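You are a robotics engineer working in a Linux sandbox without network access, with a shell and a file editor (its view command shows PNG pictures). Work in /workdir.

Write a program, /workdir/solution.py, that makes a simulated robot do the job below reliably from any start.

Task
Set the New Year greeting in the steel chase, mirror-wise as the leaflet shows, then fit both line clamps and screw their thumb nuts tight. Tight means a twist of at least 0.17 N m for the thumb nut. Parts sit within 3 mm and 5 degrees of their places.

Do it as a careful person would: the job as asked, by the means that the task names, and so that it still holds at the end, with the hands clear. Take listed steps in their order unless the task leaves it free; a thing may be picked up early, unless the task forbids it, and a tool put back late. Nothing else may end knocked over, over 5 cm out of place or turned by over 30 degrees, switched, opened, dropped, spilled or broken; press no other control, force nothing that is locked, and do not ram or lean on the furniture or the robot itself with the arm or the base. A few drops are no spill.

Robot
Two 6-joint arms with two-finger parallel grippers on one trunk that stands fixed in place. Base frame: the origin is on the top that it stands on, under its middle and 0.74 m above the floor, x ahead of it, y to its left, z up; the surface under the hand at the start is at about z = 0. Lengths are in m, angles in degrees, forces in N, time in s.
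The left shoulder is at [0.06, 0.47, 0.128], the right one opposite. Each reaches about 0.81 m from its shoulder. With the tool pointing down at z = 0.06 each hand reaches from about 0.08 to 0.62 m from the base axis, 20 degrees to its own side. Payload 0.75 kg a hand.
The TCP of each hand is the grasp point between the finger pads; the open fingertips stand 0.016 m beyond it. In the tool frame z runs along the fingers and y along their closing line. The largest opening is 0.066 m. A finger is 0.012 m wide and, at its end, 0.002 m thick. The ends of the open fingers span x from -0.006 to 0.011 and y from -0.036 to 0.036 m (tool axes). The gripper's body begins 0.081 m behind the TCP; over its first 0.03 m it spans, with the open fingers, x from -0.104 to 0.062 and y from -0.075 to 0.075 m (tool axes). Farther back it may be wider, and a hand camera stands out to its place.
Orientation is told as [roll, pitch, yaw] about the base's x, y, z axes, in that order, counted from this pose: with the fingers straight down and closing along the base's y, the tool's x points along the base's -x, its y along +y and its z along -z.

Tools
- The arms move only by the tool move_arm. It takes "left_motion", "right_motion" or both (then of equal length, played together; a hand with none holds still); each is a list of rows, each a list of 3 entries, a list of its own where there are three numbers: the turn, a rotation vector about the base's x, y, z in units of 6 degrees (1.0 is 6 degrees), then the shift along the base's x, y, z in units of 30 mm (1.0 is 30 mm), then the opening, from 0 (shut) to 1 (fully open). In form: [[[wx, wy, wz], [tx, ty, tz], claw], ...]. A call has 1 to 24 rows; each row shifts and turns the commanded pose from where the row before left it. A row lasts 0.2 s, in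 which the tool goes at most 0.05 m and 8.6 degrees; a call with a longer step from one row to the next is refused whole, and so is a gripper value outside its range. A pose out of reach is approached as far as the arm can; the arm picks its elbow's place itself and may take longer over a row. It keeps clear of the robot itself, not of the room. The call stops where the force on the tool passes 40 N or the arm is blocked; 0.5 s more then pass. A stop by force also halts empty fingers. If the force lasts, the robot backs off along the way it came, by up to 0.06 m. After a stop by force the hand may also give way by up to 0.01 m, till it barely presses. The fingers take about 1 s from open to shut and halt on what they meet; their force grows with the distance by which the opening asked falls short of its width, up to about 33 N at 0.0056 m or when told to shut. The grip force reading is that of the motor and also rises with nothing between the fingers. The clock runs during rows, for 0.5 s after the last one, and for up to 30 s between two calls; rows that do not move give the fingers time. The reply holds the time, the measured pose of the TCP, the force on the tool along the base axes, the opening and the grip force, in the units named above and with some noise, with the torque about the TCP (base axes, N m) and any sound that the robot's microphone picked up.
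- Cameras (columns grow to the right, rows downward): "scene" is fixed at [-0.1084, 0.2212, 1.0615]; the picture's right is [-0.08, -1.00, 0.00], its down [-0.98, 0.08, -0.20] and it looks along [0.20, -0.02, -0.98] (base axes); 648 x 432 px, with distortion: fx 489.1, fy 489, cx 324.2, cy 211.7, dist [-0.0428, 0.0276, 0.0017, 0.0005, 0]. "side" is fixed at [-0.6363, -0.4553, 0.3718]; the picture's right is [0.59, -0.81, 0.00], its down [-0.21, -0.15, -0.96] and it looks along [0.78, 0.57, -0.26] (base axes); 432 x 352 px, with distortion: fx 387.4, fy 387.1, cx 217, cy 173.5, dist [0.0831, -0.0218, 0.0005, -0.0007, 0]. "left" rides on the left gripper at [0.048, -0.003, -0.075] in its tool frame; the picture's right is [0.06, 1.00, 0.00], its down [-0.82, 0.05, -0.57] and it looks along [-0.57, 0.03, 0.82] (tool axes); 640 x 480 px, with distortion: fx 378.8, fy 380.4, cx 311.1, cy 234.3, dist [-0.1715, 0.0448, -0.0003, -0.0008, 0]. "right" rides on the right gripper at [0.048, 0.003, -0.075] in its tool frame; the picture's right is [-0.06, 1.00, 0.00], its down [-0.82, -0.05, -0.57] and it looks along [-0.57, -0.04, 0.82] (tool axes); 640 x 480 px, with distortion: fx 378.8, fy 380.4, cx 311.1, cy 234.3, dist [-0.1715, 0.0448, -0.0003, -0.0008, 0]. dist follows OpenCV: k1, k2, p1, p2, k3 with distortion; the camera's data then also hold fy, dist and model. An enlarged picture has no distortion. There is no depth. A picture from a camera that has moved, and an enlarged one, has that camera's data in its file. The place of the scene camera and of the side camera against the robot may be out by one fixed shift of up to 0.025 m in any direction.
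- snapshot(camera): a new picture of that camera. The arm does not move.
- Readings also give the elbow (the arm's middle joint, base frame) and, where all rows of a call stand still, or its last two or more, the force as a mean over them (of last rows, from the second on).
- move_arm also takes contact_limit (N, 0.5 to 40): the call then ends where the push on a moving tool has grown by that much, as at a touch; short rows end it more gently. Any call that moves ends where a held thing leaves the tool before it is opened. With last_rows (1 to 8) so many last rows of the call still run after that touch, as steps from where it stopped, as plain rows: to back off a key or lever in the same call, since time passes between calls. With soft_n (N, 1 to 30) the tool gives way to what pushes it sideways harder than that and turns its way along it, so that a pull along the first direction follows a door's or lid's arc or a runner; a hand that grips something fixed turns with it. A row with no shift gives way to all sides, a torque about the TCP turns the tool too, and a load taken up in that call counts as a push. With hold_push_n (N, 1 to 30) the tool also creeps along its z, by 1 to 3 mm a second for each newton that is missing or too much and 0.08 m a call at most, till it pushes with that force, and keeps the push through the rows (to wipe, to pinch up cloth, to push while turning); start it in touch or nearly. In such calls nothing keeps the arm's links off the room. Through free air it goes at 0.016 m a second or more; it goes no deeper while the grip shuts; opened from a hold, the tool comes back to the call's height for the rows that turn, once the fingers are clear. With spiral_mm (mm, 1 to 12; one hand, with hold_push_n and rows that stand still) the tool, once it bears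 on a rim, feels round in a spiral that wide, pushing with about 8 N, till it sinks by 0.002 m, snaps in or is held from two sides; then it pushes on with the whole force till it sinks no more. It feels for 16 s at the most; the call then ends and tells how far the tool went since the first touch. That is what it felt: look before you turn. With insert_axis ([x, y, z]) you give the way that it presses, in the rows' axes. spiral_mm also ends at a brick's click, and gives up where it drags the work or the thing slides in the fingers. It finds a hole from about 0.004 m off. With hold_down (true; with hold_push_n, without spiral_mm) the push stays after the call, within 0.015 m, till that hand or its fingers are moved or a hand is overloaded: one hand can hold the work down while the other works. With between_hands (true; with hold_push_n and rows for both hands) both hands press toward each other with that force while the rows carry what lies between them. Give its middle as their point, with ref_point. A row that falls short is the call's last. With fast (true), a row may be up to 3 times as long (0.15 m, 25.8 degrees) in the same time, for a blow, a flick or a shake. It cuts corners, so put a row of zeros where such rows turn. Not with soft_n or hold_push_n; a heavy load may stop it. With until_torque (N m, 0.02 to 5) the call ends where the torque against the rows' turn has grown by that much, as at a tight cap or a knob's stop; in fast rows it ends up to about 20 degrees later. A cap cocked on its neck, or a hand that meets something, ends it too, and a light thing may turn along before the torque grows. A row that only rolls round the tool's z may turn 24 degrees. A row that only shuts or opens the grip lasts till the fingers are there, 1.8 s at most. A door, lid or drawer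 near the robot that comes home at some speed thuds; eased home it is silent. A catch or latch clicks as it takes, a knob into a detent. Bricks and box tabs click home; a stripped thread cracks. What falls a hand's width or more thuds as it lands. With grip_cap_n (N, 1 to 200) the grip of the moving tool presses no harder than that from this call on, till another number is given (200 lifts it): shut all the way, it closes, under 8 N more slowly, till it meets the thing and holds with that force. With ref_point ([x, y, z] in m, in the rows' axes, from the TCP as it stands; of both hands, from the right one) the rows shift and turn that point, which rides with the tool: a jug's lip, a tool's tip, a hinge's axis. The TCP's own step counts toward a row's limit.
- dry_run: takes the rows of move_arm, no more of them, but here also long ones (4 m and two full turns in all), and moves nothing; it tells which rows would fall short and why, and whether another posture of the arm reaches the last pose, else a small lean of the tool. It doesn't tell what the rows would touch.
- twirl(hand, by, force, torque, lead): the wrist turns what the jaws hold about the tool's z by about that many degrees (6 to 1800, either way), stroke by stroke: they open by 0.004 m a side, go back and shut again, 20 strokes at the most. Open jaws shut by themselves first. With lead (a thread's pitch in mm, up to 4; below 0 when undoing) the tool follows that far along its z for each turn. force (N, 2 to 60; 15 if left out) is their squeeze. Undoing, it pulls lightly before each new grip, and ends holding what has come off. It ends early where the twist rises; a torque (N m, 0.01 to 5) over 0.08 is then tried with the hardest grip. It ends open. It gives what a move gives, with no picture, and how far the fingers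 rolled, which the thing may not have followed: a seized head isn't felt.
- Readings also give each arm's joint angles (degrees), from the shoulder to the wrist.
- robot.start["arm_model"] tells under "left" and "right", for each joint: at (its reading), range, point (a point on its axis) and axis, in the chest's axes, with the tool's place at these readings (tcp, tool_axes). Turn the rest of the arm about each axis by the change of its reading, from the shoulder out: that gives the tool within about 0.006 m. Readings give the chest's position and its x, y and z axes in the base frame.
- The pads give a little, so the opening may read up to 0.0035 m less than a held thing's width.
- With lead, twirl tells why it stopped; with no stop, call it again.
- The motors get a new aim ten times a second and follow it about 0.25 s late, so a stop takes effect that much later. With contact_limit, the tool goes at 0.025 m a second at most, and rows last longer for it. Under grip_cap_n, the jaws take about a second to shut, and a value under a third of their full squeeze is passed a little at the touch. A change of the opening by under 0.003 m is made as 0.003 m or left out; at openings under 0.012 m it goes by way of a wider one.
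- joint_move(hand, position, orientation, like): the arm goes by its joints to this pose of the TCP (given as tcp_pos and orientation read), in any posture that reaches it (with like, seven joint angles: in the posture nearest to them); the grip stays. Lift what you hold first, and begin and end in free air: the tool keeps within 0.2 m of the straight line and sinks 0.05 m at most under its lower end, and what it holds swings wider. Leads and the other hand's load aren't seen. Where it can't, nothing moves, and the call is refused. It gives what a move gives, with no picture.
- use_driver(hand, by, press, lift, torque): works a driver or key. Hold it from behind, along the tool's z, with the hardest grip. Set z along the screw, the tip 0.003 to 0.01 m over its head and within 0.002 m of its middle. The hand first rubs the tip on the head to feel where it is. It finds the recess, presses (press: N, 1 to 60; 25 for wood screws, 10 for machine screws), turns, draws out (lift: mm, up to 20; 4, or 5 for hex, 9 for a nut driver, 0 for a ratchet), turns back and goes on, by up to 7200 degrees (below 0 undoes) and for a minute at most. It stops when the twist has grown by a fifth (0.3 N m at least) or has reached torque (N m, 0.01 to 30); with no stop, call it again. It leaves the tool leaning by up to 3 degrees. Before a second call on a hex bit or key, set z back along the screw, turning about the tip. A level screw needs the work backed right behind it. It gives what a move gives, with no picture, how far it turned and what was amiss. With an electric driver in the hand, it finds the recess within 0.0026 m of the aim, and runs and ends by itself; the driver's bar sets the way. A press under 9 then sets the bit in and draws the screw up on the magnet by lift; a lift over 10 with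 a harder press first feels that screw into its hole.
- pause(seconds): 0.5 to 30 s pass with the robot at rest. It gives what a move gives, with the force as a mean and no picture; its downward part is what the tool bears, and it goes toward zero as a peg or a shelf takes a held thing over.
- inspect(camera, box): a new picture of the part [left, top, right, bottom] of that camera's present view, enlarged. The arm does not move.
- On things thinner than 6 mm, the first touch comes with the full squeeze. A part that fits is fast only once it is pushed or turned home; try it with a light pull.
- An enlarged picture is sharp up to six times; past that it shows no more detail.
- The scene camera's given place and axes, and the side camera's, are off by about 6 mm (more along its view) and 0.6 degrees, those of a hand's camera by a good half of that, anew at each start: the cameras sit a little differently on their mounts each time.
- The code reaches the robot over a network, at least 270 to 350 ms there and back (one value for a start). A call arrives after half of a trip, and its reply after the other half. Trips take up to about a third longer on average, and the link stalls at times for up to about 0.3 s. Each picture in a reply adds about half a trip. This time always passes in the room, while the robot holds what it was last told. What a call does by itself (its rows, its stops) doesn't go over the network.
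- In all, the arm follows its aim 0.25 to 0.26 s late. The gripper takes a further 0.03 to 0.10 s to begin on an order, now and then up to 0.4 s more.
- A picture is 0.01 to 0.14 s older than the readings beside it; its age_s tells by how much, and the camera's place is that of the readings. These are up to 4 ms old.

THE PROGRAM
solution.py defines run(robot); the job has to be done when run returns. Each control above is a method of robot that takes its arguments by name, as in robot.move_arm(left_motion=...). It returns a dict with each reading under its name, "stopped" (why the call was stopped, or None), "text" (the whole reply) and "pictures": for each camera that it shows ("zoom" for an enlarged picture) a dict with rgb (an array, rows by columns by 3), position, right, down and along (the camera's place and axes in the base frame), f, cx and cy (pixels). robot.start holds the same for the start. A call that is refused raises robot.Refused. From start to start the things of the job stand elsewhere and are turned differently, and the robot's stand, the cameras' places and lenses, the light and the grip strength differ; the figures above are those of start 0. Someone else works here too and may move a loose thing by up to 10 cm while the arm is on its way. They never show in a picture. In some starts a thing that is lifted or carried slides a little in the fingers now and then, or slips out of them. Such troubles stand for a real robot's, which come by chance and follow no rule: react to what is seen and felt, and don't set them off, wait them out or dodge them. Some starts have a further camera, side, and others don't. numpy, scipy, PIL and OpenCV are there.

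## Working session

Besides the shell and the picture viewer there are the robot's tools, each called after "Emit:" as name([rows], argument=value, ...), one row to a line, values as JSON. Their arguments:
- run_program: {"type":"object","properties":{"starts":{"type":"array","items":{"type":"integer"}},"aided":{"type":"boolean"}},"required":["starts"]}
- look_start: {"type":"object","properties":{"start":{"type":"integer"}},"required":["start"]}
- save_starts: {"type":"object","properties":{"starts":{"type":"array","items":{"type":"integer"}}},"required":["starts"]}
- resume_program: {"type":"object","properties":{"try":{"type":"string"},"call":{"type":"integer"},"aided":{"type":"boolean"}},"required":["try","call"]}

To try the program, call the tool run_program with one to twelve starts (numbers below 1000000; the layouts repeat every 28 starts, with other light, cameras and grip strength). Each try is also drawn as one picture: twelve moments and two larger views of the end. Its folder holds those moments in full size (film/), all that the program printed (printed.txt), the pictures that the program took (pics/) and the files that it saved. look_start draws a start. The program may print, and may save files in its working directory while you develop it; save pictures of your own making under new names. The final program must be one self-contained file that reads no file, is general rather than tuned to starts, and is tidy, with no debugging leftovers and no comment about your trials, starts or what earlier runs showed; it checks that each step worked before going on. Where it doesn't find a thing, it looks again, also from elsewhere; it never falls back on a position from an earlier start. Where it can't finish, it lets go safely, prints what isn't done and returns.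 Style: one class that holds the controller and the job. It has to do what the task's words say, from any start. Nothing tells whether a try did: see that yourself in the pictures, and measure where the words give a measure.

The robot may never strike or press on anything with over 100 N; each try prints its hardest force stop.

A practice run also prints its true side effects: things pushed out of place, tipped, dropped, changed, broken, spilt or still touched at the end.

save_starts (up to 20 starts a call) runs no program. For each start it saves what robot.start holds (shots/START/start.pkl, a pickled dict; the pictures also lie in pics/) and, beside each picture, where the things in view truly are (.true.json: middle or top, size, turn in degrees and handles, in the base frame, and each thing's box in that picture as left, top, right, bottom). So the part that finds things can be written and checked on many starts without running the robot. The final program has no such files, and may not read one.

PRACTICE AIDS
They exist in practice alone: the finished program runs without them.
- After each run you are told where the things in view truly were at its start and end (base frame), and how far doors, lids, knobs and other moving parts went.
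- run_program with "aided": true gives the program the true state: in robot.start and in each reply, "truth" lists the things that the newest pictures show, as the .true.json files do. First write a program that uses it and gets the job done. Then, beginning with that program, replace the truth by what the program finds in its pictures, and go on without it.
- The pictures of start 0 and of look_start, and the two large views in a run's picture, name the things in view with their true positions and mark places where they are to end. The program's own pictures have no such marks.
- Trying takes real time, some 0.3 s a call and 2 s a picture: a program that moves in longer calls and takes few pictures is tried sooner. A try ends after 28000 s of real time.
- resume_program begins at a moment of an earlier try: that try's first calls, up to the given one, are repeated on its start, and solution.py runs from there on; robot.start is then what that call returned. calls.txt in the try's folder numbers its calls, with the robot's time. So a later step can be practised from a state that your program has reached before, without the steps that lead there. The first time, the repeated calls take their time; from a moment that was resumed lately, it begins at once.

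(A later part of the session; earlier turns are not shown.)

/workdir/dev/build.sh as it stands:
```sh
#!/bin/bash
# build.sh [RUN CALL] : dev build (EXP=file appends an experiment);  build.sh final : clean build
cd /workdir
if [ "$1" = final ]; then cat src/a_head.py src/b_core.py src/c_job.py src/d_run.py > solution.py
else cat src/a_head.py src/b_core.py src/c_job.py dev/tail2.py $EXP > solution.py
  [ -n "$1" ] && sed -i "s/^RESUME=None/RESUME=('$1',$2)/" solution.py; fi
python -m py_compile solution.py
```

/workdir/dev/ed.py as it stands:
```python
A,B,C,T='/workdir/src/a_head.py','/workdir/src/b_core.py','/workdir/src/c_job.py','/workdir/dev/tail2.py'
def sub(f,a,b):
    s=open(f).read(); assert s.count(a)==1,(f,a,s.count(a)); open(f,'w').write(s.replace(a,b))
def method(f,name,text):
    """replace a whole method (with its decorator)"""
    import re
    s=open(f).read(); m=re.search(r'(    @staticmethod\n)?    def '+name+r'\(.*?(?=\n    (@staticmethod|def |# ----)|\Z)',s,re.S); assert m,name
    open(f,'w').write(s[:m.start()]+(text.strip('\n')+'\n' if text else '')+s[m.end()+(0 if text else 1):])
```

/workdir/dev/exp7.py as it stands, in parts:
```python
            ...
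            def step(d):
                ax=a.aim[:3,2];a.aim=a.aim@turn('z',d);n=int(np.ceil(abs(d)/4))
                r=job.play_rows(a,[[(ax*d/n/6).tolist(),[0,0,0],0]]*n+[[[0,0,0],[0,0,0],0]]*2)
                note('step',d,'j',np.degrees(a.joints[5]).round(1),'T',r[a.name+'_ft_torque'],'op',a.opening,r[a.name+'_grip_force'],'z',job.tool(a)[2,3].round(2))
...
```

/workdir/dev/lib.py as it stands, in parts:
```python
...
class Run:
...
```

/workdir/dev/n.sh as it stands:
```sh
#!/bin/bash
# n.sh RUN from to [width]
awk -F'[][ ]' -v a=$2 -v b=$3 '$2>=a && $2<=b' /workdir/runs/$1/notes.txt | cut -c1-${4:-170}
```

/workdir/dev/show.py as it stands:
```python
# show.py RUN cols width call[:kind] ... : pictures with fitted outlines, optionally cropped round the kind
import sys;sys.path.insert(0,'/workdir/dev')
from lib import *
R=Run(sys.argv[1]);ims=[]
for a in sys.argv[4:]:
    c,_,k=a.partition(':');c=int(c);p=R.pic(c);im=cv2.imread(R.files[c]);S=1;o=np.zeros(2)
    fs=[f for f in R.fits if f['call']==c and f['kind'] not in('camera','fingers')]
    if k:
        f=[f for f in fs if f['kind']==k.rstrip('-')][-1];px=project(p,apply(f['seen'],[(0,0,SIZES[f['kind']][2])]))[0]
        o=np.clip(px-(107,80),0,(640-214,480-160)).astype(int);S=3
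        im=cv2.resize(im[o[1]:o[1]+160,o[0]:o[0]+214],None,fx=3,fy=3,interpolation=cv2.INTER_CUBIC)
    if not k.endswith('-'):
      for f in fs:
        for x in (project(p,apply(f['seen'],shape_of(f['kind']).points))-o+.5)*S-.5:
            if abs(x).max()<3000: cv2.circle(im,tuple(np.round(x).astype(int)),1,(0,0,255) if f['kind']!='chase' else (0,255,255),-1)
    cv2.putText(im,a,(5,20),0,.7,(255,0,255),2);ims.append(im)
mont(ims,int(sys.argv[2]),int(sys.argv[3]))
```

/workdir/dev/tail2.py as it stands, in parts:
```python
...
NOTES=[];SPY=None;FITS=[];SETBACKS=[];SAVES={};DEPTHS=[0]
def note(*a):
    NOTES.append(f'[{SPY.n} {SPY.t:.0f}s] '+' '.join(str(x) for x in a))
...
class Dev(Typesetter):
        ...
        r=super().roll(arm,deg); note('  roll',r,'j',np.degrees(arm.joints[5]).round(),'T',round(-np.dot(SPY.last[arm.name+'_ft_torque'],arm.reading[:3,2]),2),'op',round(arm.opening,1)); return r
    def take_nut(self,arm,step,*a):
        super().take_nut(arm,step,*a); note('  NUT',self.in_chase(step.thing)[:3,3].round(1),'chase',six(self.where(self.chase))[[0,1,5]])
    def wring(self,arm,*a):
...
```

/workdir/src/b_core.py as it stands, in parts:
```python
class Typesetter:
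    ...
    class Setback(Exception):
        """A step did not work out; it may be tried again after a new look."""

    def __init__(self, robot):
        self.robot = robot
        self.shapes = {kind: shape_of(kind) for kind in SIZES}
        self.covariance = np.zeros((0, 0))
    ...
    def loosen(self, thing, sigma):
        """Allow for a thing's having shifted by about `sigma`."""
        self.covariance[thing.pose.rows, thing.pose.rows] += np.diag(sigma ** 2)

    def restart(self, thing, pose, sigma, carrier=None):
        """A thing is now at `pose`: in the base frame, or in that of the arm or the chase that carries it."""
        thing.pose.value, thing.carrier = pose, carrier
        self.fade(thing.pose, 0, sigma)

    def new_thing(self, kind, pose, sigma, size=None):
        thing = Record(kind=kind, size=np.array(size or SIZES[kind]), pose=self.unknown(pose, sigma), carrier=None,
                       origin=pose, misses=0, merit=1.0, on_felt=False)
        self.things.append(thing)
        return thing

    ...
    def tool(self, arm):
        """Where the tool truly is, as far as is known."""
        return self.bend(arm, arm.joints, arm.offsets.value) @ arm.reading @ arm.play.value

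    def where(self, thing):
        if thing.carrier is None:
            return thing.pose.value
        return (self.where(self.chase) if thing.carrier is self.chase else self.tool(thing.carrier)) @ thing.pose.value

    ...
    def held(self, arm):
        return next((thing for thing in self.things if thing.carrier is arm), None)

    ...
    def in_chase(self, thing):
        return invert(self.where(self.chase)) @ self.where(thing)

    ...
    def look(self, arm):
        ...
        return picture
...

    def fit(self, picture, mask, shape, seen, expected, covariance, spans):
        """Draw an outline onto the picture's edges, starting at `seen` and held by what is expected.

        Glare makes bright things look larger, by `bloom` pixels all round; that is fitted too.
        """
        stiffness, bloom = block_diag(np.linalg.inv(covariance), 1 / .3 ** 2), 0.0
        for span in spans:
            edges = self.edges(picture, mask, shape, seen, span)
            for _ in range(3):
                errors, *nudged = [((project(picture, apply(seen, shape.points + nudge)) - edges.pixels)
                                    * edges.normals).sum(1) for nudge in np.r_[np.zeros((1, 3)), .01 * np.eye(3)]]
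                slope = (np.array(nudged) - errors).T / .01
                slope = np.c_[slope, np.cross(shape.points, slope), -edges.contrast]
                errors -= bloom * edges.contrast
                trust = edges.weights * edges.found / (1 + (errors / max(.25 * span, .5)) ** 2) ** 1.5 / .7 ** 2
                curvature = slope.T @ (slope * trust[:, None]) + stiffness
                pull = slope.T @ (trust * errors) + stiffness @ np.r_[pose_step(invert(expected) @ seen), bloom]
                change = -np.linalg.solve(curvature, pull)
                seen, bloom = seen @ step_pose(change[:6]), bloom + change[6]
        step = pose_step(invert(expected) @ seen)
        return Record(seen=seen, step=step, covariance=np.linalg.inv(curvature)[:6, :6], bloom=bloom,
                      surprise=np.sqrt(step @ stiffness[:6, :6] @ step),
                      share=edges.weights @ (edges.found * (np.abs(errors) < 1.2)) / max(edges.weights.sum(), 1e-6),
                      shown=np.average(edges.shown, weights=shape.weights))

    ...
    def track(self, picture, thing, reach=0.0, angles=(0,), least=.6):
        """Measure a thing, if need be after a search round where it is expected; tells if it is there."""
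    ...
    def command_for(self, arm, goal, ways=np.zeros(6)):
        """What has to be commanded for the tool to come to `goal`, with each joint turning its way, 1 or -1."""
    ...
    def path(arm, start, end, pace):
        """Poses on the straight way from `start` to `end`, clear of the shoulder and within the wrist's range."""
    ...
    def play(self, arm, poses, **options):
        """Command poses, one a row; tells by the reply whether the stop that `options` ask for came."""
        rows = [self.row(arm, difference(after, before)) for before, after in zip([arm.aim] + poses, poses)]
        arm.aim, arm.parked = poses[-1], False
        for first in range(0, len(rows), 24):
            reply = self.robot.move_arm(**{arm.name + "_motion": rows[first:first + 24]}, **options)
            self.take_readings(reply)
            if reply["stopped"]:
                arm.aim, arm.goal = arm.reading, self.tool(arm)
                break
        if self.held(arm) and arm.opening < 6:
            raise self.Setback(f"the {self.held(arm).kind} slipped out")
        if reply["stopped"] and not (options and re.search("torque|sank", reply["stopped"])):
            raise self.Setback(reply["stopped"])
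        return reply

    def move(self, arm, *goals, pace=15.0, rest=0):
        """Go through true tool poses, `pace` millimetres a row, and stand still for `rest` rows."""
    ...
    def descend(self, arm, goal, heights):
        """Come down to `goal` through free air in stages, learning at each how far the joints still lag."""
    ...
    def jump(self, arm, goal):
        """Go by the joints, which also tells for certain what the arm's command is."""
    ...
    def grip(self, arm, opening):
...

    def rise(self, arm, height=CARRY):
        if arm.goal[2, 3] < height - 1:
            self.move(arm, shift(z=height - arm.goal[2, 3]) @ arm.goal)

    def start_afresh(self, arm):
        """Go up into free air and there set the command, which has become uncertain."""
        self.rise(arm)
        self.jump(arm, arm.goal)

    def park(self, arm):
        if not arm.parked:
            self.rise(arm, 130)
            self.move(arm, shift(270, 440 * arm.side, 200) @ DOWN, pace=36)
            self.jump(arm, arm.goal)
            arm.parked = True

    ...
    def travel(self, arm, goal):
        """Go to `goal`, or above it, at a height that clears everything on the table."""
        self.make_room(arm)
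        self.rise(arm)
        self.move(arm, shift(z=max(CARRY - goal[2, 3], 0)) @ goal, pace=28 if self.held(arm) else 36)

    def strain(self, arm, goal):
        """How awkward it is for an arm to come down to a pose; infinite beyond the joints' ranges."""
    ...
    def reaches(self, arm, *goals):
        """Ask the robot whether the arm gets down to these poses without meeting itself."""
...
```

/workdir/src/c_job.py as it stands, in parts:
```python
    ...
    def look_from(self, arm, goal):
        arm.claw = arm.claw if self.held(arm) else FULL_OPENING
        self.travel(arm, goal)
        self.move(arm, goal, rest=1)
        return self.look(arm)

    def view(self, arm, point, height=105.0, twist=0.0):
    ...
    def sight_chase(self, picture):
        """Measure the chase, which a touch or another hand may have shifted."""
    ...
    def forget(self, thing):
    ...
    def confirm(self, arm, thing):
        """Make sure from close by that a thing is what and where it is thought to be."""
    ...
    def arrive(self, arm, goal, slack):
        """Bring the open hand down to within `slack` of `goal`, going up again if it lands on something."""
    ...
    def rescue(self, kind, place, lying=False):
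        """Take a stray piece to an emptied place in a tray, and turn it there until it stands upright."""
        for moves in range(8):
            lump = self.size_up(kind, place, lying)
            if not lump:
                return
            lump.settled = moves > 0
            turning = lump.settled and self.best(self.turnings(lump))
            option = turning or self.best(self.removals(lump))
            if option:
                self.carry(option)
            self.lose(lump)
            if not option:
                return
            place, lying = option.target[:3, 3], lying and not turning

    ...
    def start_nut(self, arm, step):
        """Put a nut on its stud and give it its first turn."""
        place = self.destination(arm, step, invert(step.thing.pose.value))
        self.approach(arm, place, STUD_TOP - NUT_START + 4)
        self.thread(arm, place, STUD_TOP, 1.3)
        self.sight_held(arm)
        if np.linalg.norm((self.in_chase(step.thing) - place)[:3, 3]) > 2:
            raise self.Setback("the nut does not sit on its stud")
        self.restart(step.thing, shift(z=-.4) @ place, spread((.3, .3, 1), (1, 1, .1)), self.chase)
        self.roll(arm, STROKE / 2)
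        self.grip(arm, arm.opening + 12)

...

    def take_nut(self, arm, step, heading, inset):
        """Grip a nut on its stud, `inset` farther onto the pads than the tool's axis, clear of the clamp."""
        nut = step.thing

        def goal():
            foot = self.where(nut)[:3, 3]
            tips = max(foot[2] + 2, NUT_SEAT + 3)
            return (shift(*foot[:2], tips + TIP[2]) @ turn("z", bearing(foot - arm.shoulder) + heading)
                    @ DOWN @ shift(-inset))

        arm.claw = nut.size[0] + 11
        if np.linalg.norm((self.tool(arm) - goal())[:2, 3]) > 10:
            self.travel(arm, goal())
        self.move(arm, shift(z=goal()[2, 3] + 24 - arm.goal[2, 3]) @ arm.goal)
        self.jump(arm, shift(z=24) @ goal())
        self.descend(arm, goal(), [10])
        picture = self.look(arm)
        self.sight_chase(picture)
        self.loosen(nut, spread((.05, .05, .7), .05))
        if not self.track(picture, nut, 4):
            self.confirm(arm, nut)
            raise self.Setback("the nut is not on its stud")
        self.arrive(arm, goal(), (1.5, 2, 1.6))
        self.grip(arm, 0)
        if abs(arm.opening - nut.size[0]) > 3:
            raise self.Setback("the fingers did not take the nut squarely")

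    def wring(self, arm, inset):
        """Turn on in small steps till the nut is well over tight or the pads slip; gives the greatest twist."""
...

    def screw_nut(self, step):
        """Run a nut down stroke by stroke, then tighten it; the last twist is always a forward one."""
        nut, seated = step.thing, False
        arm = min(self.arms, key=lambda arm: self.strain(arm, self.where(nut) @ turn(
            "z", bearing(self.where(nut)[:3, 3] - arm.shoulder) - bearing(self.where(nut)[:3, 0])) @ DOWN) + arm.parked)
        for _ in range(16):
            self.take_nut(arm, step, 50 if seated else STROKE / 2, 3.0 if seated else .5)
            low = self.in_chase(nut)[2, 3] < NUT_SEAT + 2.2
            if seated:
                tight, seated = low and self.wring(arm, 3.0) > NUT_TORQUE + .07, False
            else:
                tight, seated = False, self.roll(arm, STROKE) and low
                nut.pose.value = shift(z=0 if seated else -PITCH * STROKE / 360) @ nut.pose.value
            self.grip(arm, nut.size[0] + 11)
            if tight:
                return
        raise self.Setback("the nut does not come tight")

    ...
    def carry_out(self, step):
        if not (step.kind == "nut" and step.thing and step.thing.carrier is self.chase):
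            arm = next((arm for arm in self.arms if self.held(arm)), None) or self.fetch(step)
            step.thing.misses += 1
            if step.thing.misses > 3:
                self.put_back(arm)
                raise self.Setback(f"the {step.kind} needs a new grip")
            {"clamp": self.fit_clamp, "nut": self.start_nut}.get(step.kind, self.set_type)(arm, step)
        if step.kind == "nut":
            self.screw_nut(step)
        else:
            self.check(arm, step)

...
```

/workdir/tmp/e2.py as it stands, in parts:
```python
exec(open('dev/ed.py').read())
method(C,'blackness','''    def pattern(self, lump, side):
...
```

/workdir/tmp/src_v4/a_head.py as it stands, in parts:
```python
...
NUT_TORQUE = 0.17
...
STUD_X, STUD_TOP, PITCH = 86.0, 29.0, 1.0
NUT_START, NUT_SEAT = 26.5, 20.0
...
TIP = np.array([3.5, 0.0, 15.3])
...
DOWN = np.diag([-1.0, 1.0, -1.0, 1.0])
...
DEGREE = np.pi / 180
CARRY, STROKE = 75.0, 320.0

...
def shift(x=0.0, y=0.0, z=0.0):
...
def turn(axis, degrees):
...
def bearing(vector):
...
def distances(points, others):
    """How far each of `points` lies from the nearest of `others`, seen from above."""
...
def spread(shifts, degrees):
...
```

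```bash
cd /workdir; python - <<'E'
import pickle,numpy as np,glob
for run in ('029_start9','029_start38','029_start26'):
  L=pickle.load(open(f'/workdir/runs/{run}/log.pkl','rb'))
  out=[]
  for n,T in L['truths'].items():
    x=[t for t in T or [] if 'nut' in t['name']]
    if n>440: out.append(f"{n}:{len(T)}"+''.join(f"[{t['centre'][2]*1e3:.1f},{t['yaw']:.0f}]" for t in x))
  print(run,' '.join(out))
print([t for T in L['truths'].values() for t in T if 'nut' in t['name']][-1:])
E
```

```text
029_start9 442:16 451:16 458:16 460:16 462:16 467:16 469:16 472:16 478:16 486:16 494:16 502:16 510:16 518:16 526:16 534:16 549:16 551:16 553:16 558:16 560:16 563:16 569:16 578:16 587:16 597:16 606:16 615:16 624:16 633:16 642:16 651:16 660:16 669:16 678:16 687:16 696:16 705:16 715:16 724:16 733:16 742:16 751:16 760:16 769:16 778:16 787:16 796:16 805:16 814:16 823:16 832:16 841:16 850:16 860:16 870:16 879:16 888:16 897:16 906:16 915:16 924:16 933:16 942:16 951:16 960:16 969:16 978:16 987:16 996:16 1006:16 1015:16 1024:16 1033:16 1042:16 1053:16 1061:16 1079:16
029_start38 442:16 444:16 449:16 451:16 454:16 460:16 468:16 476:16 484:16 492:16 500:16 508:16 516:16 537:16 539:16 541:16 546:16 548:16 551:16 557:16 565:16 573:16 581:16 589:16 597:16 605:16 615:16 633:16
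029_start26 441:16 448:16 455:16 457:16 459:16 464:16 466:16 469:16 475:16 483:16 491:16 499:16 507:16 515:16 523:16 531:16 547:16 549:16 551:16 556:16 558:16 561:16 567:16 575:16 583:16 591:16 599:16 607:16 615:16 623:16 631:16
[]
```

```bash
cd /workdir; python - <<'E'
import pickle,numpy as np,glob
for run in sorted(glob.glob('runs/0[12]*_start*')):
  try: L=pickle.load(open(f'{run}/log.pkl','rb'));L['truths']
  except: continue
  out=[]
  for n,T in L['truths'].items():
    x=[t for t in T or [] if 'nut' in t['name']]
    if x: out.append(f"{n}"+''.join(f"[{t['centre'][2]*1e3:.0f},{t['yaw']:.0f}]" for t in x))
  if out: print(run,' '.join(out)[:400])
E
ls dev; ls shots | head -3; python - <<'E'
import json,glob
f=sorted(glob.glob('/workdir/shots/*/pics/*left*.true.json'))[:12]
for x in f:
    d=json.load(open(x)); d=d if isinstance(d,list) else d.get('things',d); print(x[-40:],len(d),sum('nut' in t['name'] for t in d))
E
```

```text
runs/023_start1 409[12,-156][12,-176] 411[12,-156][12,-176] 413[12,-156][12,-176] 418[12,-156] 420[12,-156] 430[12,-156] 432[12,-156] 442[12,-156] 444[12,-156] 454[12,-156] 456[12,-156] 466[12,-156] 468[12,-156] 478[12,-156] 480[12,-156] 490[12,-156] 492[12,-156] 499[12,-156] 501[12,-156]
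ba.py
ba2.py
base0.py
blk.py
blob1.py
blob2.py
brk.py
brk2.py
build.sh
coarse.py
creep.py
ed.py
exp1.py
exp10.py
exp11.py
exp12.py
exp13.py
exp14.py
exp15.py
exp2.py
exp3.py
exp4.py
exp5.py
exp6.py
exp7.py
exp8.py
exp9.py
fake.py
fing.py
fing2.py
four.py
geo.py
glyph0.py
glyph1.py
glyph2.py
k1.py
k2.py
k3.py
k4.py
lag2.py
lag3.py
lag4.py
lagfit.py
lay.py
lib.py
lump1.py
lump2.py
mont.py
n.sh
notes.sh
plot.py
reach.py
refit.py
sheet.py
show.py
spot1.py
spot2.py
spot3.py
spot4.py
t1.py
tail.py
tail2.py
top.py
trace.py
tray1.py
views.py
0
1
10
/workdir/shots/0/pics/000_left.true.json 16 0
/workdir/shots/1/pics/000_left.true.json 16 0
workdir/shots/10/pics/000_left.true.json 16 0
workdir/shots/11/pics/000_left.true.json 16 0
workdir/shots/12/pics/000_left.true.json 16 0
workdir/shots/13/pics/000_left.true.json 16 0
workdir/shots/14/pics/000_left.true.json 16 0
workdir/shots/15/pics/000_left.true.json 16 0
workdir/shots/16/pics/000_left.true.json 16 0
workdir/shots/17/pics/000_left.true.json 16 0
workdir/shots/18/pics/000_left.true.json 16 0
workdir/shots/19/pics/000_left.true.json 16 0
```

```bash
cd /workdir; cat > dev/wr.py <<'E'
import sys,re;sys.path.insert(0,'/workdir/dev')
from lib import *
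for spec in sys.argv[1:]:
    run,a,b=spec.split(':');L=Run(run).log;print(run)
    for n in range(int(a),int(b)+1):
        name,kw,r=L[n]
        if name not in('move_arm','twirl'): continue
        h='left' if 'left_motion' in kw or kw.get('hand')=='left' else 'right'
        R=Rotation.from_euler('xyz',r[h+'_orientation'],True).as_matrix()@DOWN[:3,:3]
        print(n,len(kw.get(h+'_motion',[])),'j6',r[h+'_joint angles'][6],'T',-(R.T@r[h+'_ft_torque']).round(2),'F',(R.T@r[h+'_ft_force']).round(),'p',np.array(r[h+'_tcp_pos'])*1e3,'op',round(r[h+'_opening']*1e3,1),r[h+'_grip_force'],str(r['stopped'] or '')[:40])
E
python dev/wr.py 029_start26:524:540 029_start9:1054:1075 029_start38:607:629
```

```text
029_start26
524 1 j6 -158.9 T [0.07 0.25 0.  ] F [ 3. -2. -4.] p [351.1 -21.5  40.1] op 35.9 0.1 
525 1 j6 -158.9 T [ 0.27  0.22 -0.01] F [ 3. -2. -5.] p [351.8 -21.9  40.1] op 23.6 30.3 
526 23 j6 -62.8 T [-0.2   0.11 -0.43] F [ 2.  2. -0.] p [352.4 -21.6  39.1] op 23.5 29.3 stopped in row 9 (right hand): the torqu
527 1 j6 -64.7 T [ 0.03  0.06 -0.04] F [1. 2. 0.] p [352.6 -21.7  39.1] op 35.4 0.1 
528 2 j6 -64.7 T [-0.31  0.04  0.05] F [2. 2. 4.] p [354.9 -18.5  74.7] op 35.4 0.0 
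530 2 j6 -48.8 T [ 0.28 -0.12 -0.01] F [-3. -3. -4.] p [351.6 -18.9  50. ] op 35.4 0.0 
532 1 j6 -48.5 T [ 0.2  -0.21  0.06] F [-3. -3. -4.] p [351.6 -18.8  40.3] op 35.4 0.0 
533 1 j6 -48.5 T [ 0.09 -0.11 -0.02] F [ 2.  2. -3.] p [351.7 -18.8  39. ] op 23.8 30.1 
534 4 j6 -45.6 T [ 0.17 -0.17  0.26] F [ 1. -1. -4.] p [351.8 -18.7  38.9] op 24.0 29.9 
535 4 j6 -41.5 T [ 0.24 -0.15  0.25] F [ 2.  0. -3.] p [351.9 -18.8  38.9] op 24.0 29.8 
536 4 j6 -37.3 T [ 0.03 -0.01  0.15] F [ 4.  2. -3.] p [352.1 -19.   38.9] op 23.6 30.0 
537 4 j6 -32.7 T [ 0.09 -0.08  0.08] F [ 3.  0. -2.] p [352.4 -19.4  39.1] op 23.5 30.4 
538 4 j6 -29.4 T [ 0.16 -0.12  0.2 ] F [ 2.  0. -3.] p [352.5 -19.4  39.1] op 23.3 30.1 
539 4 j6 -25.9 T [ 0.06 -0.02  0.38] F [ 4. -0. -1.] p [352.6 -19.5  39.1] op 23.5 30.0 
540 1 j6 -24.4 T [-0.04  0.04  0.03] F [ 4.  2. -2.] p [352.6 -19.4  38.3] op 35.4 0.0 
029_start9
1054 2 j6 -158.8 T [ 0.04  0.31 -0.01] F [ 4. -0. -5.] p [100.8   4.4  34.8] op 35.3 0.2 
1055 1 j6 -158.8 T [ 0.05  0.37 -0.01] F [ 4.  1. -6.] p [100.8   4.5  34.3] op 23.2 32.6 
1056 23 j6 -154.0 T [ 0.05  0.02 -0.38] F [-1. -1.  1.] p [100.7   5.3  34.3] op 23.2 33.0 stopped in row 2 (right hand): the torqu
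1057 1 j6 -155.7 T [-0.05 -0.24  0.01] F [-2.  1.  1.] p [100.7   5.3  34.2] op 35.3 0.0 
1058 2 j6 -155.9 T [-0.1  -0.28 -0.  ] F [-2.  0.  6.] p [101.2   9.1  65.2] op 35.3 0.0 
1060 2 j6 -48.9 T [ 0.19 -0.22  0.05] F [-1. -2. -4.] p [99.1  7.1 43.4] op 35.3 0.1 
1062 2 j6 -48.8 T [ 0.21 -0.22  0.03] F [-1. -3. -4.] p [98.9  7.3 33.2] op 35.3 0.0 
1063 1 j6 -48.8 T [ 0.22 -0.15 -0.03] F [ 2. -1. -4.] p [99.   7.4 32.8] op 23.9 32.7 
1064 4 j6 -45.4 T [ 0.13 -0.13  0.24] F [ 2.  1. -4.] p [99.2  7.5 32.8] op 23.9 33.5 
1065 4 j6 -41.2 T [0.03 0.02 0.14] F [ 2. -1. -2.] p [99.2  7.7 32.7] op 23.9 32.8 
1066 4 j6 -37.1 T [ 0.13 -0.02  0.09] F [ 2. -1. -3.] p [99.6  7.5 32.5] op 23.6 32.9 
1067 4 j6 -35.3 T [ 0.16 -0.15  0.07] F [-0. -1. -5.] p [99.7  7.5 32.5] op 23.2 32.8 
1068 4 j6 -35.2 T [ 0.01 -0.16  0.05] F [-1. -3. -3.] p [99.7  7.5 32.5] op 23.2 33.5 
1069 4 j6 -35.1 T [ 0.31 -0.25  0.03] F [-1. -2. -3.] p [99.7  7.5 32.5] op 23.2 32.7 
1070 4 j6 -35.1 T [ 0.03 -0.15 -0.05] F [-1. -2. -4.] p [99.7  7.5 32.5] op 23.2 32.6 
1071 4 j6 -35.0 T [ 0.29 -0.26  0.06] F [-1. -2. -3.] p [99.7  7.5 32.5] op 23.2 33.3 
1072 4 j6 -35.0 T [ 0.22 -0.21 -0.03] F [-1. -2. -3.] p [99.7  7.5 32.5] op 23.2 32.9 
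1073 4 j6 -35.0 T [ 0.04 -0.11 -0.05] F [-1. -1. -4.] p [99.7  7.5 32.5] op 23.2 32.8 
1074 4 j6 -35.0 T [ 0.23 -0.18 -0.03] F [-1. -3. -5.] p [99.7  7.5 32.5] op 23.2 33.3 
1075 1 j6 -35.0 T [ 0.15 -0.27  0.04] F [-2. -2. -4.] p [99.6  7.2 32.1] op 35.3 0.0 
029_start38
607 1 j6 -163.6 T [0.19 0.2  0.07] F [-1. -1. -5.] p [124.3 -83.1  40.1] op 24.0 20.3 
608 23 j6 -10.2 T [-0.03  0.25 -0.02] F [2. 1. 3.] p [125.  -90.2  37.7] op 21.0 19.1 stopped in row 13 (right hand): the torq
609 1 j6 -10.6 T [ 0.   -0.29  0.04] F [-1.  0. -2.] p [124.4 -89.8  37.7] op 36.0 0.0 
610 3 j6 -10.6 T [-0.01  0.26 -0.02] F [1. 1. 7.] p [125.2 -87.1  82. ] op 36.0 0.0 
611 7 j6 -54.0 T [ 0.14 -0.23  0.01] F [ 6.  8. -0.] p [123.9 -77.9  83.9] op 36.0 0.1 
612 1 j6 -54.2 T [ 0.17 -0.24  0.02] F [-1. -1. -4.] p [123.8 -77.   73.1] op 36.0 0.0 
614 2 j6 -53.6 T [ 0.22 -0.1  -0.04] F [-2. -2. -5.] p [123.2 -80.6  50.9] op 36.0 0.0 
616 1 j6 -53.5 T [ 0.27 -0.13 -0.01] F [-1. -2. -5.] p [123.  -79.9  41.3] op 36.0 0.0 
617 1 j6 -53.6 T [ 0.14 -0.07  0.05] F [-0. -2. -4.] p [123.3 -79.6  40.8] op 23.7 20.0 
618 4 j6 -50.4 T [ 0.08 -0.13  0.21] F [-0. -3. -4.] p [123.5 -79.6  40.8] op 24.0 20.2 
619 4 j6 -46.2 T [ 0.21 -0.13  0.17] F [-1. -2. -5.] p [123.4 -79.8  40.9] op 24.0 20.2 
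620 4 j6 -41.9 T [ 0.13 -0.11  0.16] F [ 2.  1. -5.] p [123.6 -79.8  40.8] op 24.0 20.2 
621 4 j6 -37.7 T [ 0.1  -0.06  0.08] F [ 2. -0. -4.] p [123.8 -79.9  40.7] op 24.0 19.8 
622 4 j6 -33.7 T [0.03 0.05 0.06] F [ 3.  1. -3.] p [124.4 -79.9  40.5] op 23.7 20.1 
623 4 j6 -30.1 T [ 0.06 -0.01  0.16] F [ 3.  0. -4.] p [124.5 -80.   40.4] op 23.4 19.7 
624 4 j6 -26.3 T [-0.07  0.13  0.25] F [ 4.  1. -5.] p [124.7 -80.   40.3] op 23.7 20.2 
625 4 j6 -22.4 T [-0.06  0.26  0.17] F [ 4.  2. -2.] p [124.8 -80.1  40.1] op 23.7 19.9 
626 4 j6 -18.2 T [0.05 0.21 0.18] F [ 4.  1. -2.] p [124.8 -80.2  39.9] op 24.0 20.2 
627 4 j6 -14.3 T [-0.07  0.29  0.13] F [ 4.  0. -2.] p [124.9 -80.3  39.8] op 24.0 20.5 
628 4 j6 -9.9 T [0.02 0.23 0.12] F [ 6. -0. -2.] p [125.  -80.4  39.7] op 24.0 20.2 
629 1 j6 -9.8 T [-0.03 -0.26  0.03] F [-2.  1. -3.] p [124.3 -80.2  39.6] op 36.0 0.1 
```

```bash
cd /workdir; cat > tmp/e3.py <<'E'
exec(open('dev/ed.py').read())
sub(A,"import re\n","import re\nfrom contextlib import suppress\n")
sub(B,'''        """A step did not work out; it may be tried again after a new look."""
''','''        """A step did not work out; it may be tried again after a new look."""

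    class Blocked(Setback):
        """The robot's own body or a joint's end kept the arm from its way."""
''')
sub(B,'''                arm.aim, arm.goal = arm.reading, self.tool(arm)
                break
''','''                arm.aim, arm.goal = arm.reading, self.tool(arm)
                break
            if "out of reach" in reply["text"]:
                arm.aim, arm.goal = self.command_for(arm, self.tool(arm)), self.tool(arm)
                raise self.Blocked(f"the {arm.name} arm does not get there")
''')
method(B,'rise','''    def rise(self, arm, height=CARRY):
        if arm.goal[2, 3] < height - 1:
            with suppress(self.Blocked):
                self.move(arm, shift(z=height - arm.goal[2, 3]) @ arm.goal)

    def cross(self, arm, goal):
        """Go straight to a pose in free air; where the robot itself is in the way, higher up and by the joints."""
        try:
            self.move(arm, goal, pace=28 if self.held(arm) else 36)
        except self.Blocked:
            self.rise(arm, HIGH)
            self.jump(arm, shift(z=max(HIGH - goal[2, 3], 0)) @ goal)
            self.move(arm, goal)
''')
sub(B,'''            self.rise(arm, 130)
            self.move(arm, shift(270, 440 * arm.side, 200) @ DOWN, pace=36)
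''','''            self.rise(arm, HIGH)
            self.cross(arm, shift(270, 440 * arm.side, 200) @ DOWN)
''')
sub(B,"        self.move(arm, shift(z=max(CARRY - goal[2, 3], 0)) @ goal, pace=28 if self.held(arm) else 36)\n","        self.cross(arm, shift(z=max(CARRY - goal[2, 3], 0)) @ goal)\n")
sub(A,"CARRY, STROKE = 75.0, 320.0","CARRY, HIGH = 75.0, 130.0")
sub(B,'''all(int(row) % 2 for row in re.findall(r"\\d+", short[1]))

''','''all(int(row) % 2 for row in re.findall(r"\\d+", short[1]))
''')
sub(C,'''        self.travel(arm, goal)
        self.move(arm, goal, rest=1)
        return self.look(arm)
''','''        with suppress(self.Blocked, self.robot.Refused):
            self.travel(arm, goal)
            self.move(arm, goal, rest=1)
        return self.look(arm)
''')
sub(C,"        self.roll(arm, STROKE / 2)\n","        self.roll(arm, max(-self.free_arc(arm, step.thing)[0], 30))\n")
method(C,'roll','''    def over_nut(self, arm, nut, heading, inset=.5):
        """The pose for gripping a nut on its stud, `inset` farther onto the pads than the tool's axis."""
        foot = self.where(nut)[:3, 3]
        tips = max(foot[2] + 2, NUT_SEAT + 3)
        heading += bearing(foot - arm.shoulder)
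        return shift(*foot[:2], tips + TIP[2]) @ turn("z", heading) @ DOWN @ shift(-inset)

    def free_arc(self, arm, nut):
        """The headings between which a hand can roll over a nut without meeting the robot itself."""
        free = [side for side in range(-160, 161, 10) if self.reaches(arm, self.over_nut(arm, nut, side))]
        arc = max(np.split(free or [0], np.flatnonzero(np.diff(free) > 10) + 1), key=len)
        return arc[0] + 10 * (arc[0] > -160), arc[-1] - 10 * (arc[-1] < 160)

    def roll(self, arm, degrees):
        """Turn a gripped nut down along its thread; tells whether it met resistance."""
        poses = [arm.aim @ turn("z", degrees * part) @ shift(z=PITCH * degrees * part / 360)
                 for part in np.linspace(0, 1, int(degrees / 14) + 2)[1:]]
        stopped = False
        with suppress(self.Blocked):
            stopped = self.play(arm, poses, until_torque=.13)["stopped"]
        arm.goal = self.tool(arm)
        return bool(stopped)
''')
method(C,'take_nut','''    def take_nut(self, arm, nut, *how):
        """Grip a nut on its stud, clear of the clamp."""
        arm.claw, goal = nut.size[0] + 11, self.over_nut(arm, nut, *how)
        if distances(goal[:3, 3], self.tool(arm)[:2, 3]) > 15:
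            self.travel(arm, goal)
        self.move(arm, shift(z=goal[2, 3] + 24 - arm.goal[2, 3]) @ arm.goal)
        self.jump(arm, shift(z=24) @ goal)
        self.descend(arm, goal, [10])
        picture = self.look(arm)
        self.sight_chase(picture)
        self.loosen(nut, spread((.05, .05, .7), .05))
        if not self.track(picture, nut, 4):
            self.confirm(arm, nut)
            raise self.Setback("the nut is not on its stud")
        self.arrive(arm, self.over_nut(arm, nut, *how), (1.5, 2, 1.6))
        self.grip(arm, 0)
        if abs(arm.opening - nut.size[0]) > 3:
            raise self.Setback("the fingers did not take the nut squarely")
''')
method(C,'screw_nut','''    def screw_nut(self, nut):
        """Run a nut down stroke by stroke, then tighten it; the last twist is always a forward one."""
        for arm in sorted(self.arms, key=lambda arm: self.strain(arm, self.over_nut(arm, nut, 0)) + arm.parked):
            last, first = self.free_arc(arm, nut)
            if first - last >= 100:
                break
        else:
            raise self.Setback("no hand has room to turn the nut")
        seated = False
        for _ in range(30):
            if seated:
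                self.take_nut(arm, nut, min(max(50, last + 100), first), 3.0)
            else:
                self.take_nut(arm, nut, first)
            low = self.in_chase(nut)[2, 3] < NUT_SEAT + 2.2
            if seated:
                tight, seated = low and self.wring(arm, 3.0) > NUT_TORQUE + .07, False
            else:
                tight, seated = False, self.roll(arm, first - last) and low
                nut.pose.value = shift(z=0 if seated else -PITCH * (first - last) / 360) @ nut.pose.value
            self.grip(arm, nut.size[0] + 11)
            if tight:
                return
        raise self.Setback("the nut does not come tight")
''')
sub(C,"self.screw_nut(step)","self.screw_nut(step.thing)")
sub(T,'''    def take_nut(self,arm,step,*a):
        super().take_nut(arm,step,*a); note('  NUT',self.in_chase(step.thing)''','''    def free_arc(self,arm,nut):
        n=len(NOTES);r=super().free_arc(arm,nut);del NOTES[n:];note('  ARC',arm.name,r);return r
    def take_nut(self,arm,nut,*a):
        super().take_nut(arm,nut,*a); note('  NUT',self.in_chase(nut)''')
sub(T,'''    def fit(self, picture''','''    class Blocked(Setback): pass
    def fit(self, picture''')
E
python tmp/e3.py; grep -n STROKE src/*.py; grep -h "STEP 16" runs/029_start9/notes.txt | head -1;  dev/build.sh 029_start9 542
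```

```text
[542 796s] STEP 16 nut
```

Emit:
resume_program(try="029_start9", call=542, aided=true)

```text
start 9: the program ran to its end; ended at 1425 s after 456 calls; force stops 0; side effects: none; picture: runs/030_start9/film.png
truly, at the start (base frame, m): steel type chase middle [0.159, 0.067, 0.015], turned -124.0 degrees; blank spacer middle [0.247, -0.156, 0.017], turned -95.0 degrees; letter h type middle [0.327, 0.371, 0.019], turned -90.0 degrees; letter a type middle [0.226, 0.319, 0.019], turned -90.0 degrees; letter p type middle [0.197, -0.151, 0.019], turned -95.0 degrees; letter p type middle [0.177, 0.371, 0.019], turned -90.0 degrees; letter y type middle [0.276, 0.267, 0.019], turned -90.0 degrees; blank spacer middle [0.176, 0.267, 0.017], turned -90.0 degrees; line clamp middle [0.326, 0.296, 0.013], turned -90.0 degrees; star type middle [0.193, -0.203, 0.019], turned -95.0 degrees; figure two type middle [0.243, -0.207, 0.019], turned -95.0 degrees; figure nought type middle [0.138, -0.25, 0.019], turned -95.0 degrees; figure two type middle [0.176, 0.319, 0.019], turned -90.0 degrees; figure seven type middle [0.148, -0.147, 0.019], turned -95.0 degrees; star type middle [0.227, 0.371, 0.019], turned -90.0 degrees; line clamp middle [0.295, -0.188, 0.013], turned -95.0 degrees
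truly, at the end (base frame, m): steel type chase middle [0.159, 0.067, 0.015], turned -124.0 degrees; blank spacer middle [0.201, 0.092, 0.018], turned -124.0 degrees; letter h type middle [0.158, 0.029, 0.02], turned -124.0 degrees; letter a type middle [0.168, 0.043, 0.02], turned -124.0 degrees; letter p type middle [0.176, 0.056, 0.02], turned -124.0 degrees; letter p type middle [0.184, 0.069, 0.02], turned -124.0 degrees; letter y type middle [0.193, 0.081, 0.02], turned -124.0 degrees; blank spacer middle [0.151, 0.017, 0.018], turned -124.0 degrees; line clamp middle [0.218, 0.117, 0.014], turned 56.0 degrees; star type middle [0.12, 0.047, 0.02], turned -124.0 degrees; figure two type middle [0.13, 0.062, 0.02], turned -124.0 degrees; figure nought type middle [0.137, 0.074, 0.02], turned -124.0 degrees; figure two type middle [0.146, 0.086, 0.02], turned -124.0 degrees; figure seven type middle [0.153, 0.097, 0.02], turned -124.0 degrees; star type middle [0.164, 0.112, 0.02], turned -124.0 degrees; line clamp middle [0.101, 0.019, 0.014], turned -124.0 degrees
Stopped, because the right arm does not get there. Not done: nut of line 2
worst [1.5 0.  0. ]
cpu 50 setbacks ['597:the right arm does not get there', '757:the nut is not where it was', '777:the right arm does not get there', '805:the right arm does not get there', '833:the right arm does not get there', '857:the right arm does not get there', '885:the right arm does not get there', '913:the right arm does not get there', '941:the right arm does not get there', '965:the right arm does not get there', '993:the right arm does not get there', '993:the right arm does not get there']
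```

```bash
cd /workdir; dev/n.sh 030_start9 542 1000 200 | grep -vE "track|would fall" | awk '{k=$3} k!="NUT" || NR%4==0' | head -70
```

```text
[542 0s] STEP 16 nut
[546 802s]  plan right nut cost 0.2 head -0 tilt 0 [ 290.9 -259.3]
[549 806s]    spot [ 290.9 -259.3] 16 nut:0.90@291,-261,7/-0
[552 810s]   arrive [ 0.5  0.5 -0. ] calls 1
[554 812s]   picked [-0.5  0.  -0.8] op 23.9 N 33.0
[561 822s]   above [  84.9  -21.5   34.6   -0.5    0.1 -150.9] err [-1.  -0.5  1.6] F [-1.9 -1.3  3.6] op 23.9
[562 824s]   sunk/1 [  85.8  -21.    26.1   -0.4    0.2 -150.9] err [-0.2 -0.1  2.6] F [-4.1 -3.2 14.9] op 23.6
[596 824s]   ARC right (np.int64(-160), np.int64(60))
[597 837s] TEXT ["right hand out of reach, approached as far as the arm can: row 1 (row 1: the arm would meet the robot's body; "]
[597 837s] SETBACK the right arm does not get there
[597 837s]   roll False j 9.0 T 0.06 op 23.6
[631 838s]   ARC right (np.int64(-160), np.int64(-10))
[637 857s]   arrive [-0.9  0.1 -1.5] calls 2
[639 861s]   roll False j 160.0 T 0.07 op 23.9
[645 870s]   arrive [ 0.5 -0.6  0.7] calls 1
[647 874s]   roll False j 160.0 T 0.02 op 23.9
[653 882s]   arrive [0.1 0.2 0.2] calls 1
[654 884s]   NUT [ 85.8 -20.9  25.9] chase [ 161.1   69.1 -123.4]
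[655 887s]   roll False j 160.0 T 0.03 op 23.9
[661 896s]   arrive [-0.7 -0.2  0.7] calls 1
[663 900s]   roll False j 161.0 T 0.05 op 23.9
[669 909s]   arrive [0.6 0.3 0.5] calls 1
[671 913s]   roll False j 160.0 T 0.02 op 23.9
[677 922s]   arrive [0.2 0.5 0.3] calls 1
[679 926s]   roll False j 160.0 T 0.07 op 23.9
[685 934s]   arrive [-0.1 -0.2  0.2] calls 1
[686 936s]   NUT [ 85.7 -20.9  24.1] chase [ 161.2   69.1 -123.4]
[687 939s]   roll False j 161.0 T 0.08 op 23.9
[693 947s]   arrive [-0.   0.6  0.5] calls 1
[695 952s]   roll False j 160.0 T 0.03 op 23.9
[701 960s]   arrive [ 0.1 -0.6  0.1] calls 1
[703 965s]   roll False j 160.0 T 0.09 op 23.9
[709 973s]   arrive [-0.2 -0.4  0. ] calls 1
[711 978s]   roll False j 161.0 T 0.06 op 23.9
[717 986s]   arrive [ 0.2  0.7 -0.5] calls 1
[718 988s]   NUT [ 85.6 -20.9  22.1] chase [ 161.3   69.1 -123.4]
[719 991s]   roll False j 161.0 T 0.04 op 23.9
[725 999s]   arrive [ 0.6 -0.3 -0.4] calls 1
[727 1004s]   roll False j 161.0 T 0.06 op 23.9
[733 1012s]   arrive [-0.3  0.2  0.2] calls 1
[735 1017s]   roll False j 161.0 T 0.03 op 23.9
[741 1026s]   arrive [-0.5 -0.7 -0.8] calls 1
[743 1030s]   roll False j 160.0 T 0.04 op 23.9
[749 1039s]   arrive [ 0.4 -0.5 -0.9] calls 1
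[750 1040s]   NUT [ 85.5 -20.9  20.5] chase [ 161.2   69.1 -123.4]
[751 1042s] STOP stopped in row 7 (right hand): the torque grew by the amount asked; the commanded pose is 
[751 1042s]   roll True j 88.0 T -0.28 op 23.2
[757 1048s]    spot [96.7  9.3] 16 
[757 1048s]    spot [96.7  9.3] 110 0:0.82@140,75,8/52 2:0.81@132,64,8/-123 star:0.72@119,42,16/-123 2:0.65@148,88,8/-123
[757 1048s] SETBACK the nut is not where it was
[758 1054s] STEP 16 nut
[765 1066s]    spot [93.5  8.6] 90 nut:0.96@97,7,16/0 0:0.87@140,76,8/56 2:0.83@132,64,8/-124 2:0.81@148,88,8/-123 P:0.73@179,59,8/-123 star:0.71@122,49,8/-123 P:0.68@187,71,8/-124 7:0.67@155,99,8/-12
[769 1075s]    spot [96.8  6.7] 30 nut:0.88@96,10,16/-1
[769 1075s]  LUMP nut [96.8  6.7] [95.8  9.6 16.  -1.2] [24.6 24.6] true clamp [101.  19.  14.] tilt 0
[773 1083s]  plan right lump cost 4.9 head 90 tilt -15 [95.8  9. ] -> [ 249.8 -154.5    7. ] J [ 1. 44. -4.] [  18.   56. -109.]
[777 1091s] TEXT ["right hand out of reach, approached as far as the arm can: row 3 (row 3: the arm would meet the robot's body; "]
[777 1091s] SETBACK the right arm does not get there
[777 1091s]   arrive [-2.4 -0.5 -7.7] calls 1
[778 1092s] STEP 16 nut
[785 1104s]    spot [93.5  8.6] 90 nut:0.97@97,7,16/-0 0:0.85@140,76,8/56 2:0.83@132,64,8/-124 2:0.80@148,88,8/-123 P:0.72@179,59,8/-124 star:0.71@122,49,8/-123 7:0.67@155,99,8/-124 P:0.65@187,71,8/-1
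[789 1113s]    spot [96.9  6.8] 30 nut:0.90@96,10,16/-0
[789 1113s]  LUMP nut [96.9  6.8] [95.8  9.5 16.  -0.2] [24.6 24.6] true clamp [101.  19.  14.] tilt 0
[801 1121s]  plan right lump cost 7.9 head 90 tilt -15 [95.8  8.9] -> [ 249.8 -154.5    7. ] J [ 2. 44. -6.] [  18.   56. -109.]
[805 1132s] TEXT ["right hand out of reach, approached as far as the arm can: row 3 (row 3: the arm would meet the robot's body; "]
[805 1132s] SETBACK the right arm does not get there
[805 1132s]   arrive [-2.6  0.4 -8. ] calls 1
[806 1133s] STEP 16 nut
[813 1145s]    spot [93.5  8.6] 90 nut:0.94@97,7,16/-0 0:0.85@140,76,8/56 2:0.80@148,88,8/-123 2:0.79@132,64,8/-124 7:0.76@155,99,8/-124 P:0.72@179,59,8/-124 star:0.71@122,49,8/-123 P:0.65@187,71,8/-1
[817 1154s]    spot [97.   6.5] 30 nut:0.91@96,9,16/-0
[817 1154s]  LUMP nut [97.   6.5] [95.8  9.4 16.  -0.5] [24.6 24.6] true clamp [101.  19.  14.] tilt 0
```

```bash
cd /workdir; dev/n.sh 030_start9 748 757 200 | grep -E "track"; python dev/show.py 030_start9 3 420 748 756 757
```

```text
[748 1037s]    track chase  OK sh 0.96 vis 0.55 like 1.00 surp 0.6 [ 0.   0.1 -0.1  0.   0.1 -0. ]
[748 1037s]    track nut  OK sh 0.81 vis 1.00 like 1.00 surp 0.3 [ 0.2 -0.  -0.2  0.  -0.  -0. ]
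[756 1048s]    track chase  OK sh 0.96 vis 0.64 like 1.00 surp 0.4 [-0.1 -0.1  0.   0.1  0.  -0. ]
[756 1048s]    track nut  FAIL sh 0.52 vis 1.00 like 1.00 surp 0.3 [-0.   0.1 -0.   0.   0.  -0. ]
```

View /workdir/tmp/m.png

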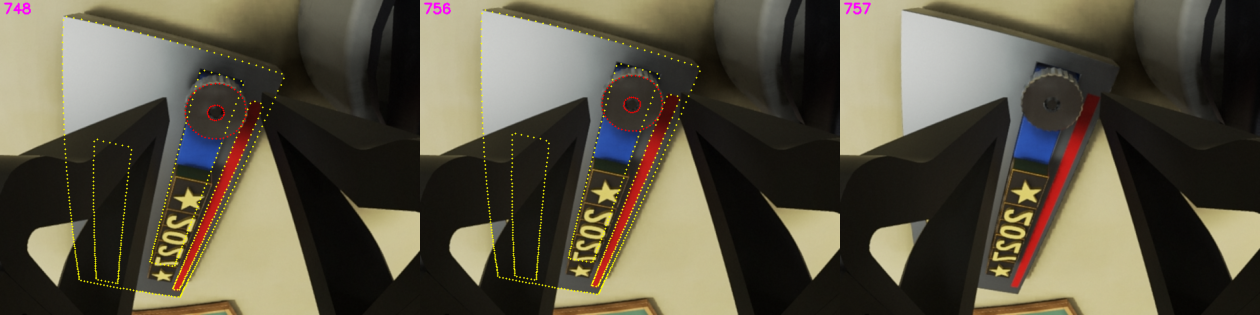

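```bash
cd /workdir; cat > tmp/e4.py <<'E'
exec(open('dev/ed.py').read())
sub(C,'''        free = [side for side in range(-160, 161, 10) if self.reaches(arm, self.over_nut(arm, nut, side))]
        arc = max(np.split(free or [0], np.flatnonzero(np.diff(free) > 10) + 1), key=len)
        return arc[0] + 10 * (arc[0] > -160), arc[-1] - 10 * (arc[-1] < 160)
''','''        nearer = shift(*self.where(nut)[:2, 3] * -5 / np.hypot(*self.where(nut)[:2, 3]))
        free = [side for side in range(-160, 161, 10) if self.reaches(arm, nearer @ self.over_nut(arm, nut, side))]
        arc = max(np.split(free or [0], np.flatnonzero(np.diff(free) > 10) + 1), key=len)
        return arc[0], arc[-1]
''')
sub(C,'''        if not self.track(picture, nut, 4):
            self.confirm(arm, nut)
''','''        if not self.track(picture, nut, 4, least=.4) and self.in_chase(nut)[2, 3] > NUT_START - 2:
            self.confirm(arm, nut)
''')
sub(C,'''            lump.settled = moves > 0
''','''            step, lump.settled = self.steps[self.done], moves > 0
            if kind == step.kind == "nut" and distances(self.in_chase(lump)[:3, 3], step.place[:2, 3]) < 4:
                self.forget(lump)
                step.thing = self.new_thing(kind, step.place, spread(1, 1))
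                self.restart(step.thing, shift(z=-1.5) @ step.place, spread((.3, .3, 3), (1, 1, .1)), self.chase)
                raise self.Setback("the nut is on its stud already")
''')
E
python tmp/e4.py;  dev/build.sh 029_start9 542
```

```text
(no output)
```

Emit:
resume_program(try="029_start9", call=542, aided=true)

```text
start 9: the program ran to its end; ended at 1058 s after 212 calls; force stops 0; side effects: none; picture: runs/031_start9/film.png
truly, at the start (base frame, m): steel type chase middle [0.159, 0.067, 0.015], turned -124.0 degrees; blank spacer middle [0.247, -0.156, 0.017], turned -95.0 degrees; letter h type middle [0.327, 0.371, 0.019], turned -90.0 degrees; letter a type middle [0.226, 0.319, 0.019], turned -90.0 degrees; letter p type middle [0.197, -0.151, 0.019], turned -95.0 degrees; letter p type middle [0.177, 0.371, 0.019], turned -90.0 degrees; letter y type middle [0.276, 0.267, 0.019], turned -90.0 degrees; blank spacer middle [0.176, 0.267, 0.017], turned -90.0 degrees; line clamp middle [0.326, 0.296, 0.013], turned -90.0 degrees; star type middle [0.193, -0.203, 0.019], turned -95.0 degrees; figure two type middle [0.243, -0.207, 0.019], turned -95.0 degrees; figure nought type middle [0.138, -0.25, 0.019], turned -95.0 degrees; figure two type middle [0.176, 0.319, 0.019], turned -90.0 degrees; figure seven type middle [0.148, -0.147, 0.019], turned -95.0 degrees; star type middle [0.227, 0.371, 0.019], turned -90.0 degrees; line clamp middle [0.295, -0.188, 0.013], turned -95.0 degrees
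truly, at the end (base frame, m): steel type chase middle [0.159, 0.067, 0.015], turned -124.0 degrees; blank spacer middle [0.201, 0.092, 0.018], turned -124.0 degrees; letter h type middle [0.159, 0.028, 0.02], turned -124.0 degrees; letter a type middle [0.168, 0.042, 0.02], turned -124.0 degrees; letter p type middle [0.177, 0.056, 0.02], turned -124.0 degrees; letter p type middle [0.185, 0.068, 0.02], turned -124.0 degrees; letter y type middle [0.194, 0.081, 0.02], turned -124.0 degrees; blank spacer middle [0.151, 0.017, 0.018], turned -124.0 degrees; line clamp middle [0.218, 0.117, 0.014], turned 56.0 degrees; star type middle [0.12, 0.047, 0.02], turned -124.0 degrees; figure two type middle [0.13, 0.062, 0.02], turned -124.0 degrees; figure nought type middle [0.138, 0.073, 0.02], turned -124.0 degrees; figure two type middle [0.146, 0.085, 0.02], turned -124.0 degrees; figure seven type middle [0.153, 0.096, 0.02], turned -123.0 degrees; star type middle [0.164, 0.111, 0.02], turned -124.0 degrees; line clamp middle [0.101, 0.018, 0.014], turned -124.0 degrees
The greeting is set, both clamps are fitted and both nuts are tight.
worst [1.1 1.  0. ]
cpu 5 setbacks ['678:the right arm does not get there', '686:the right arm does not get there', '711:the right arm does not get there', '719:the right arm does not get there', '727:the right arm does not get there']
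```

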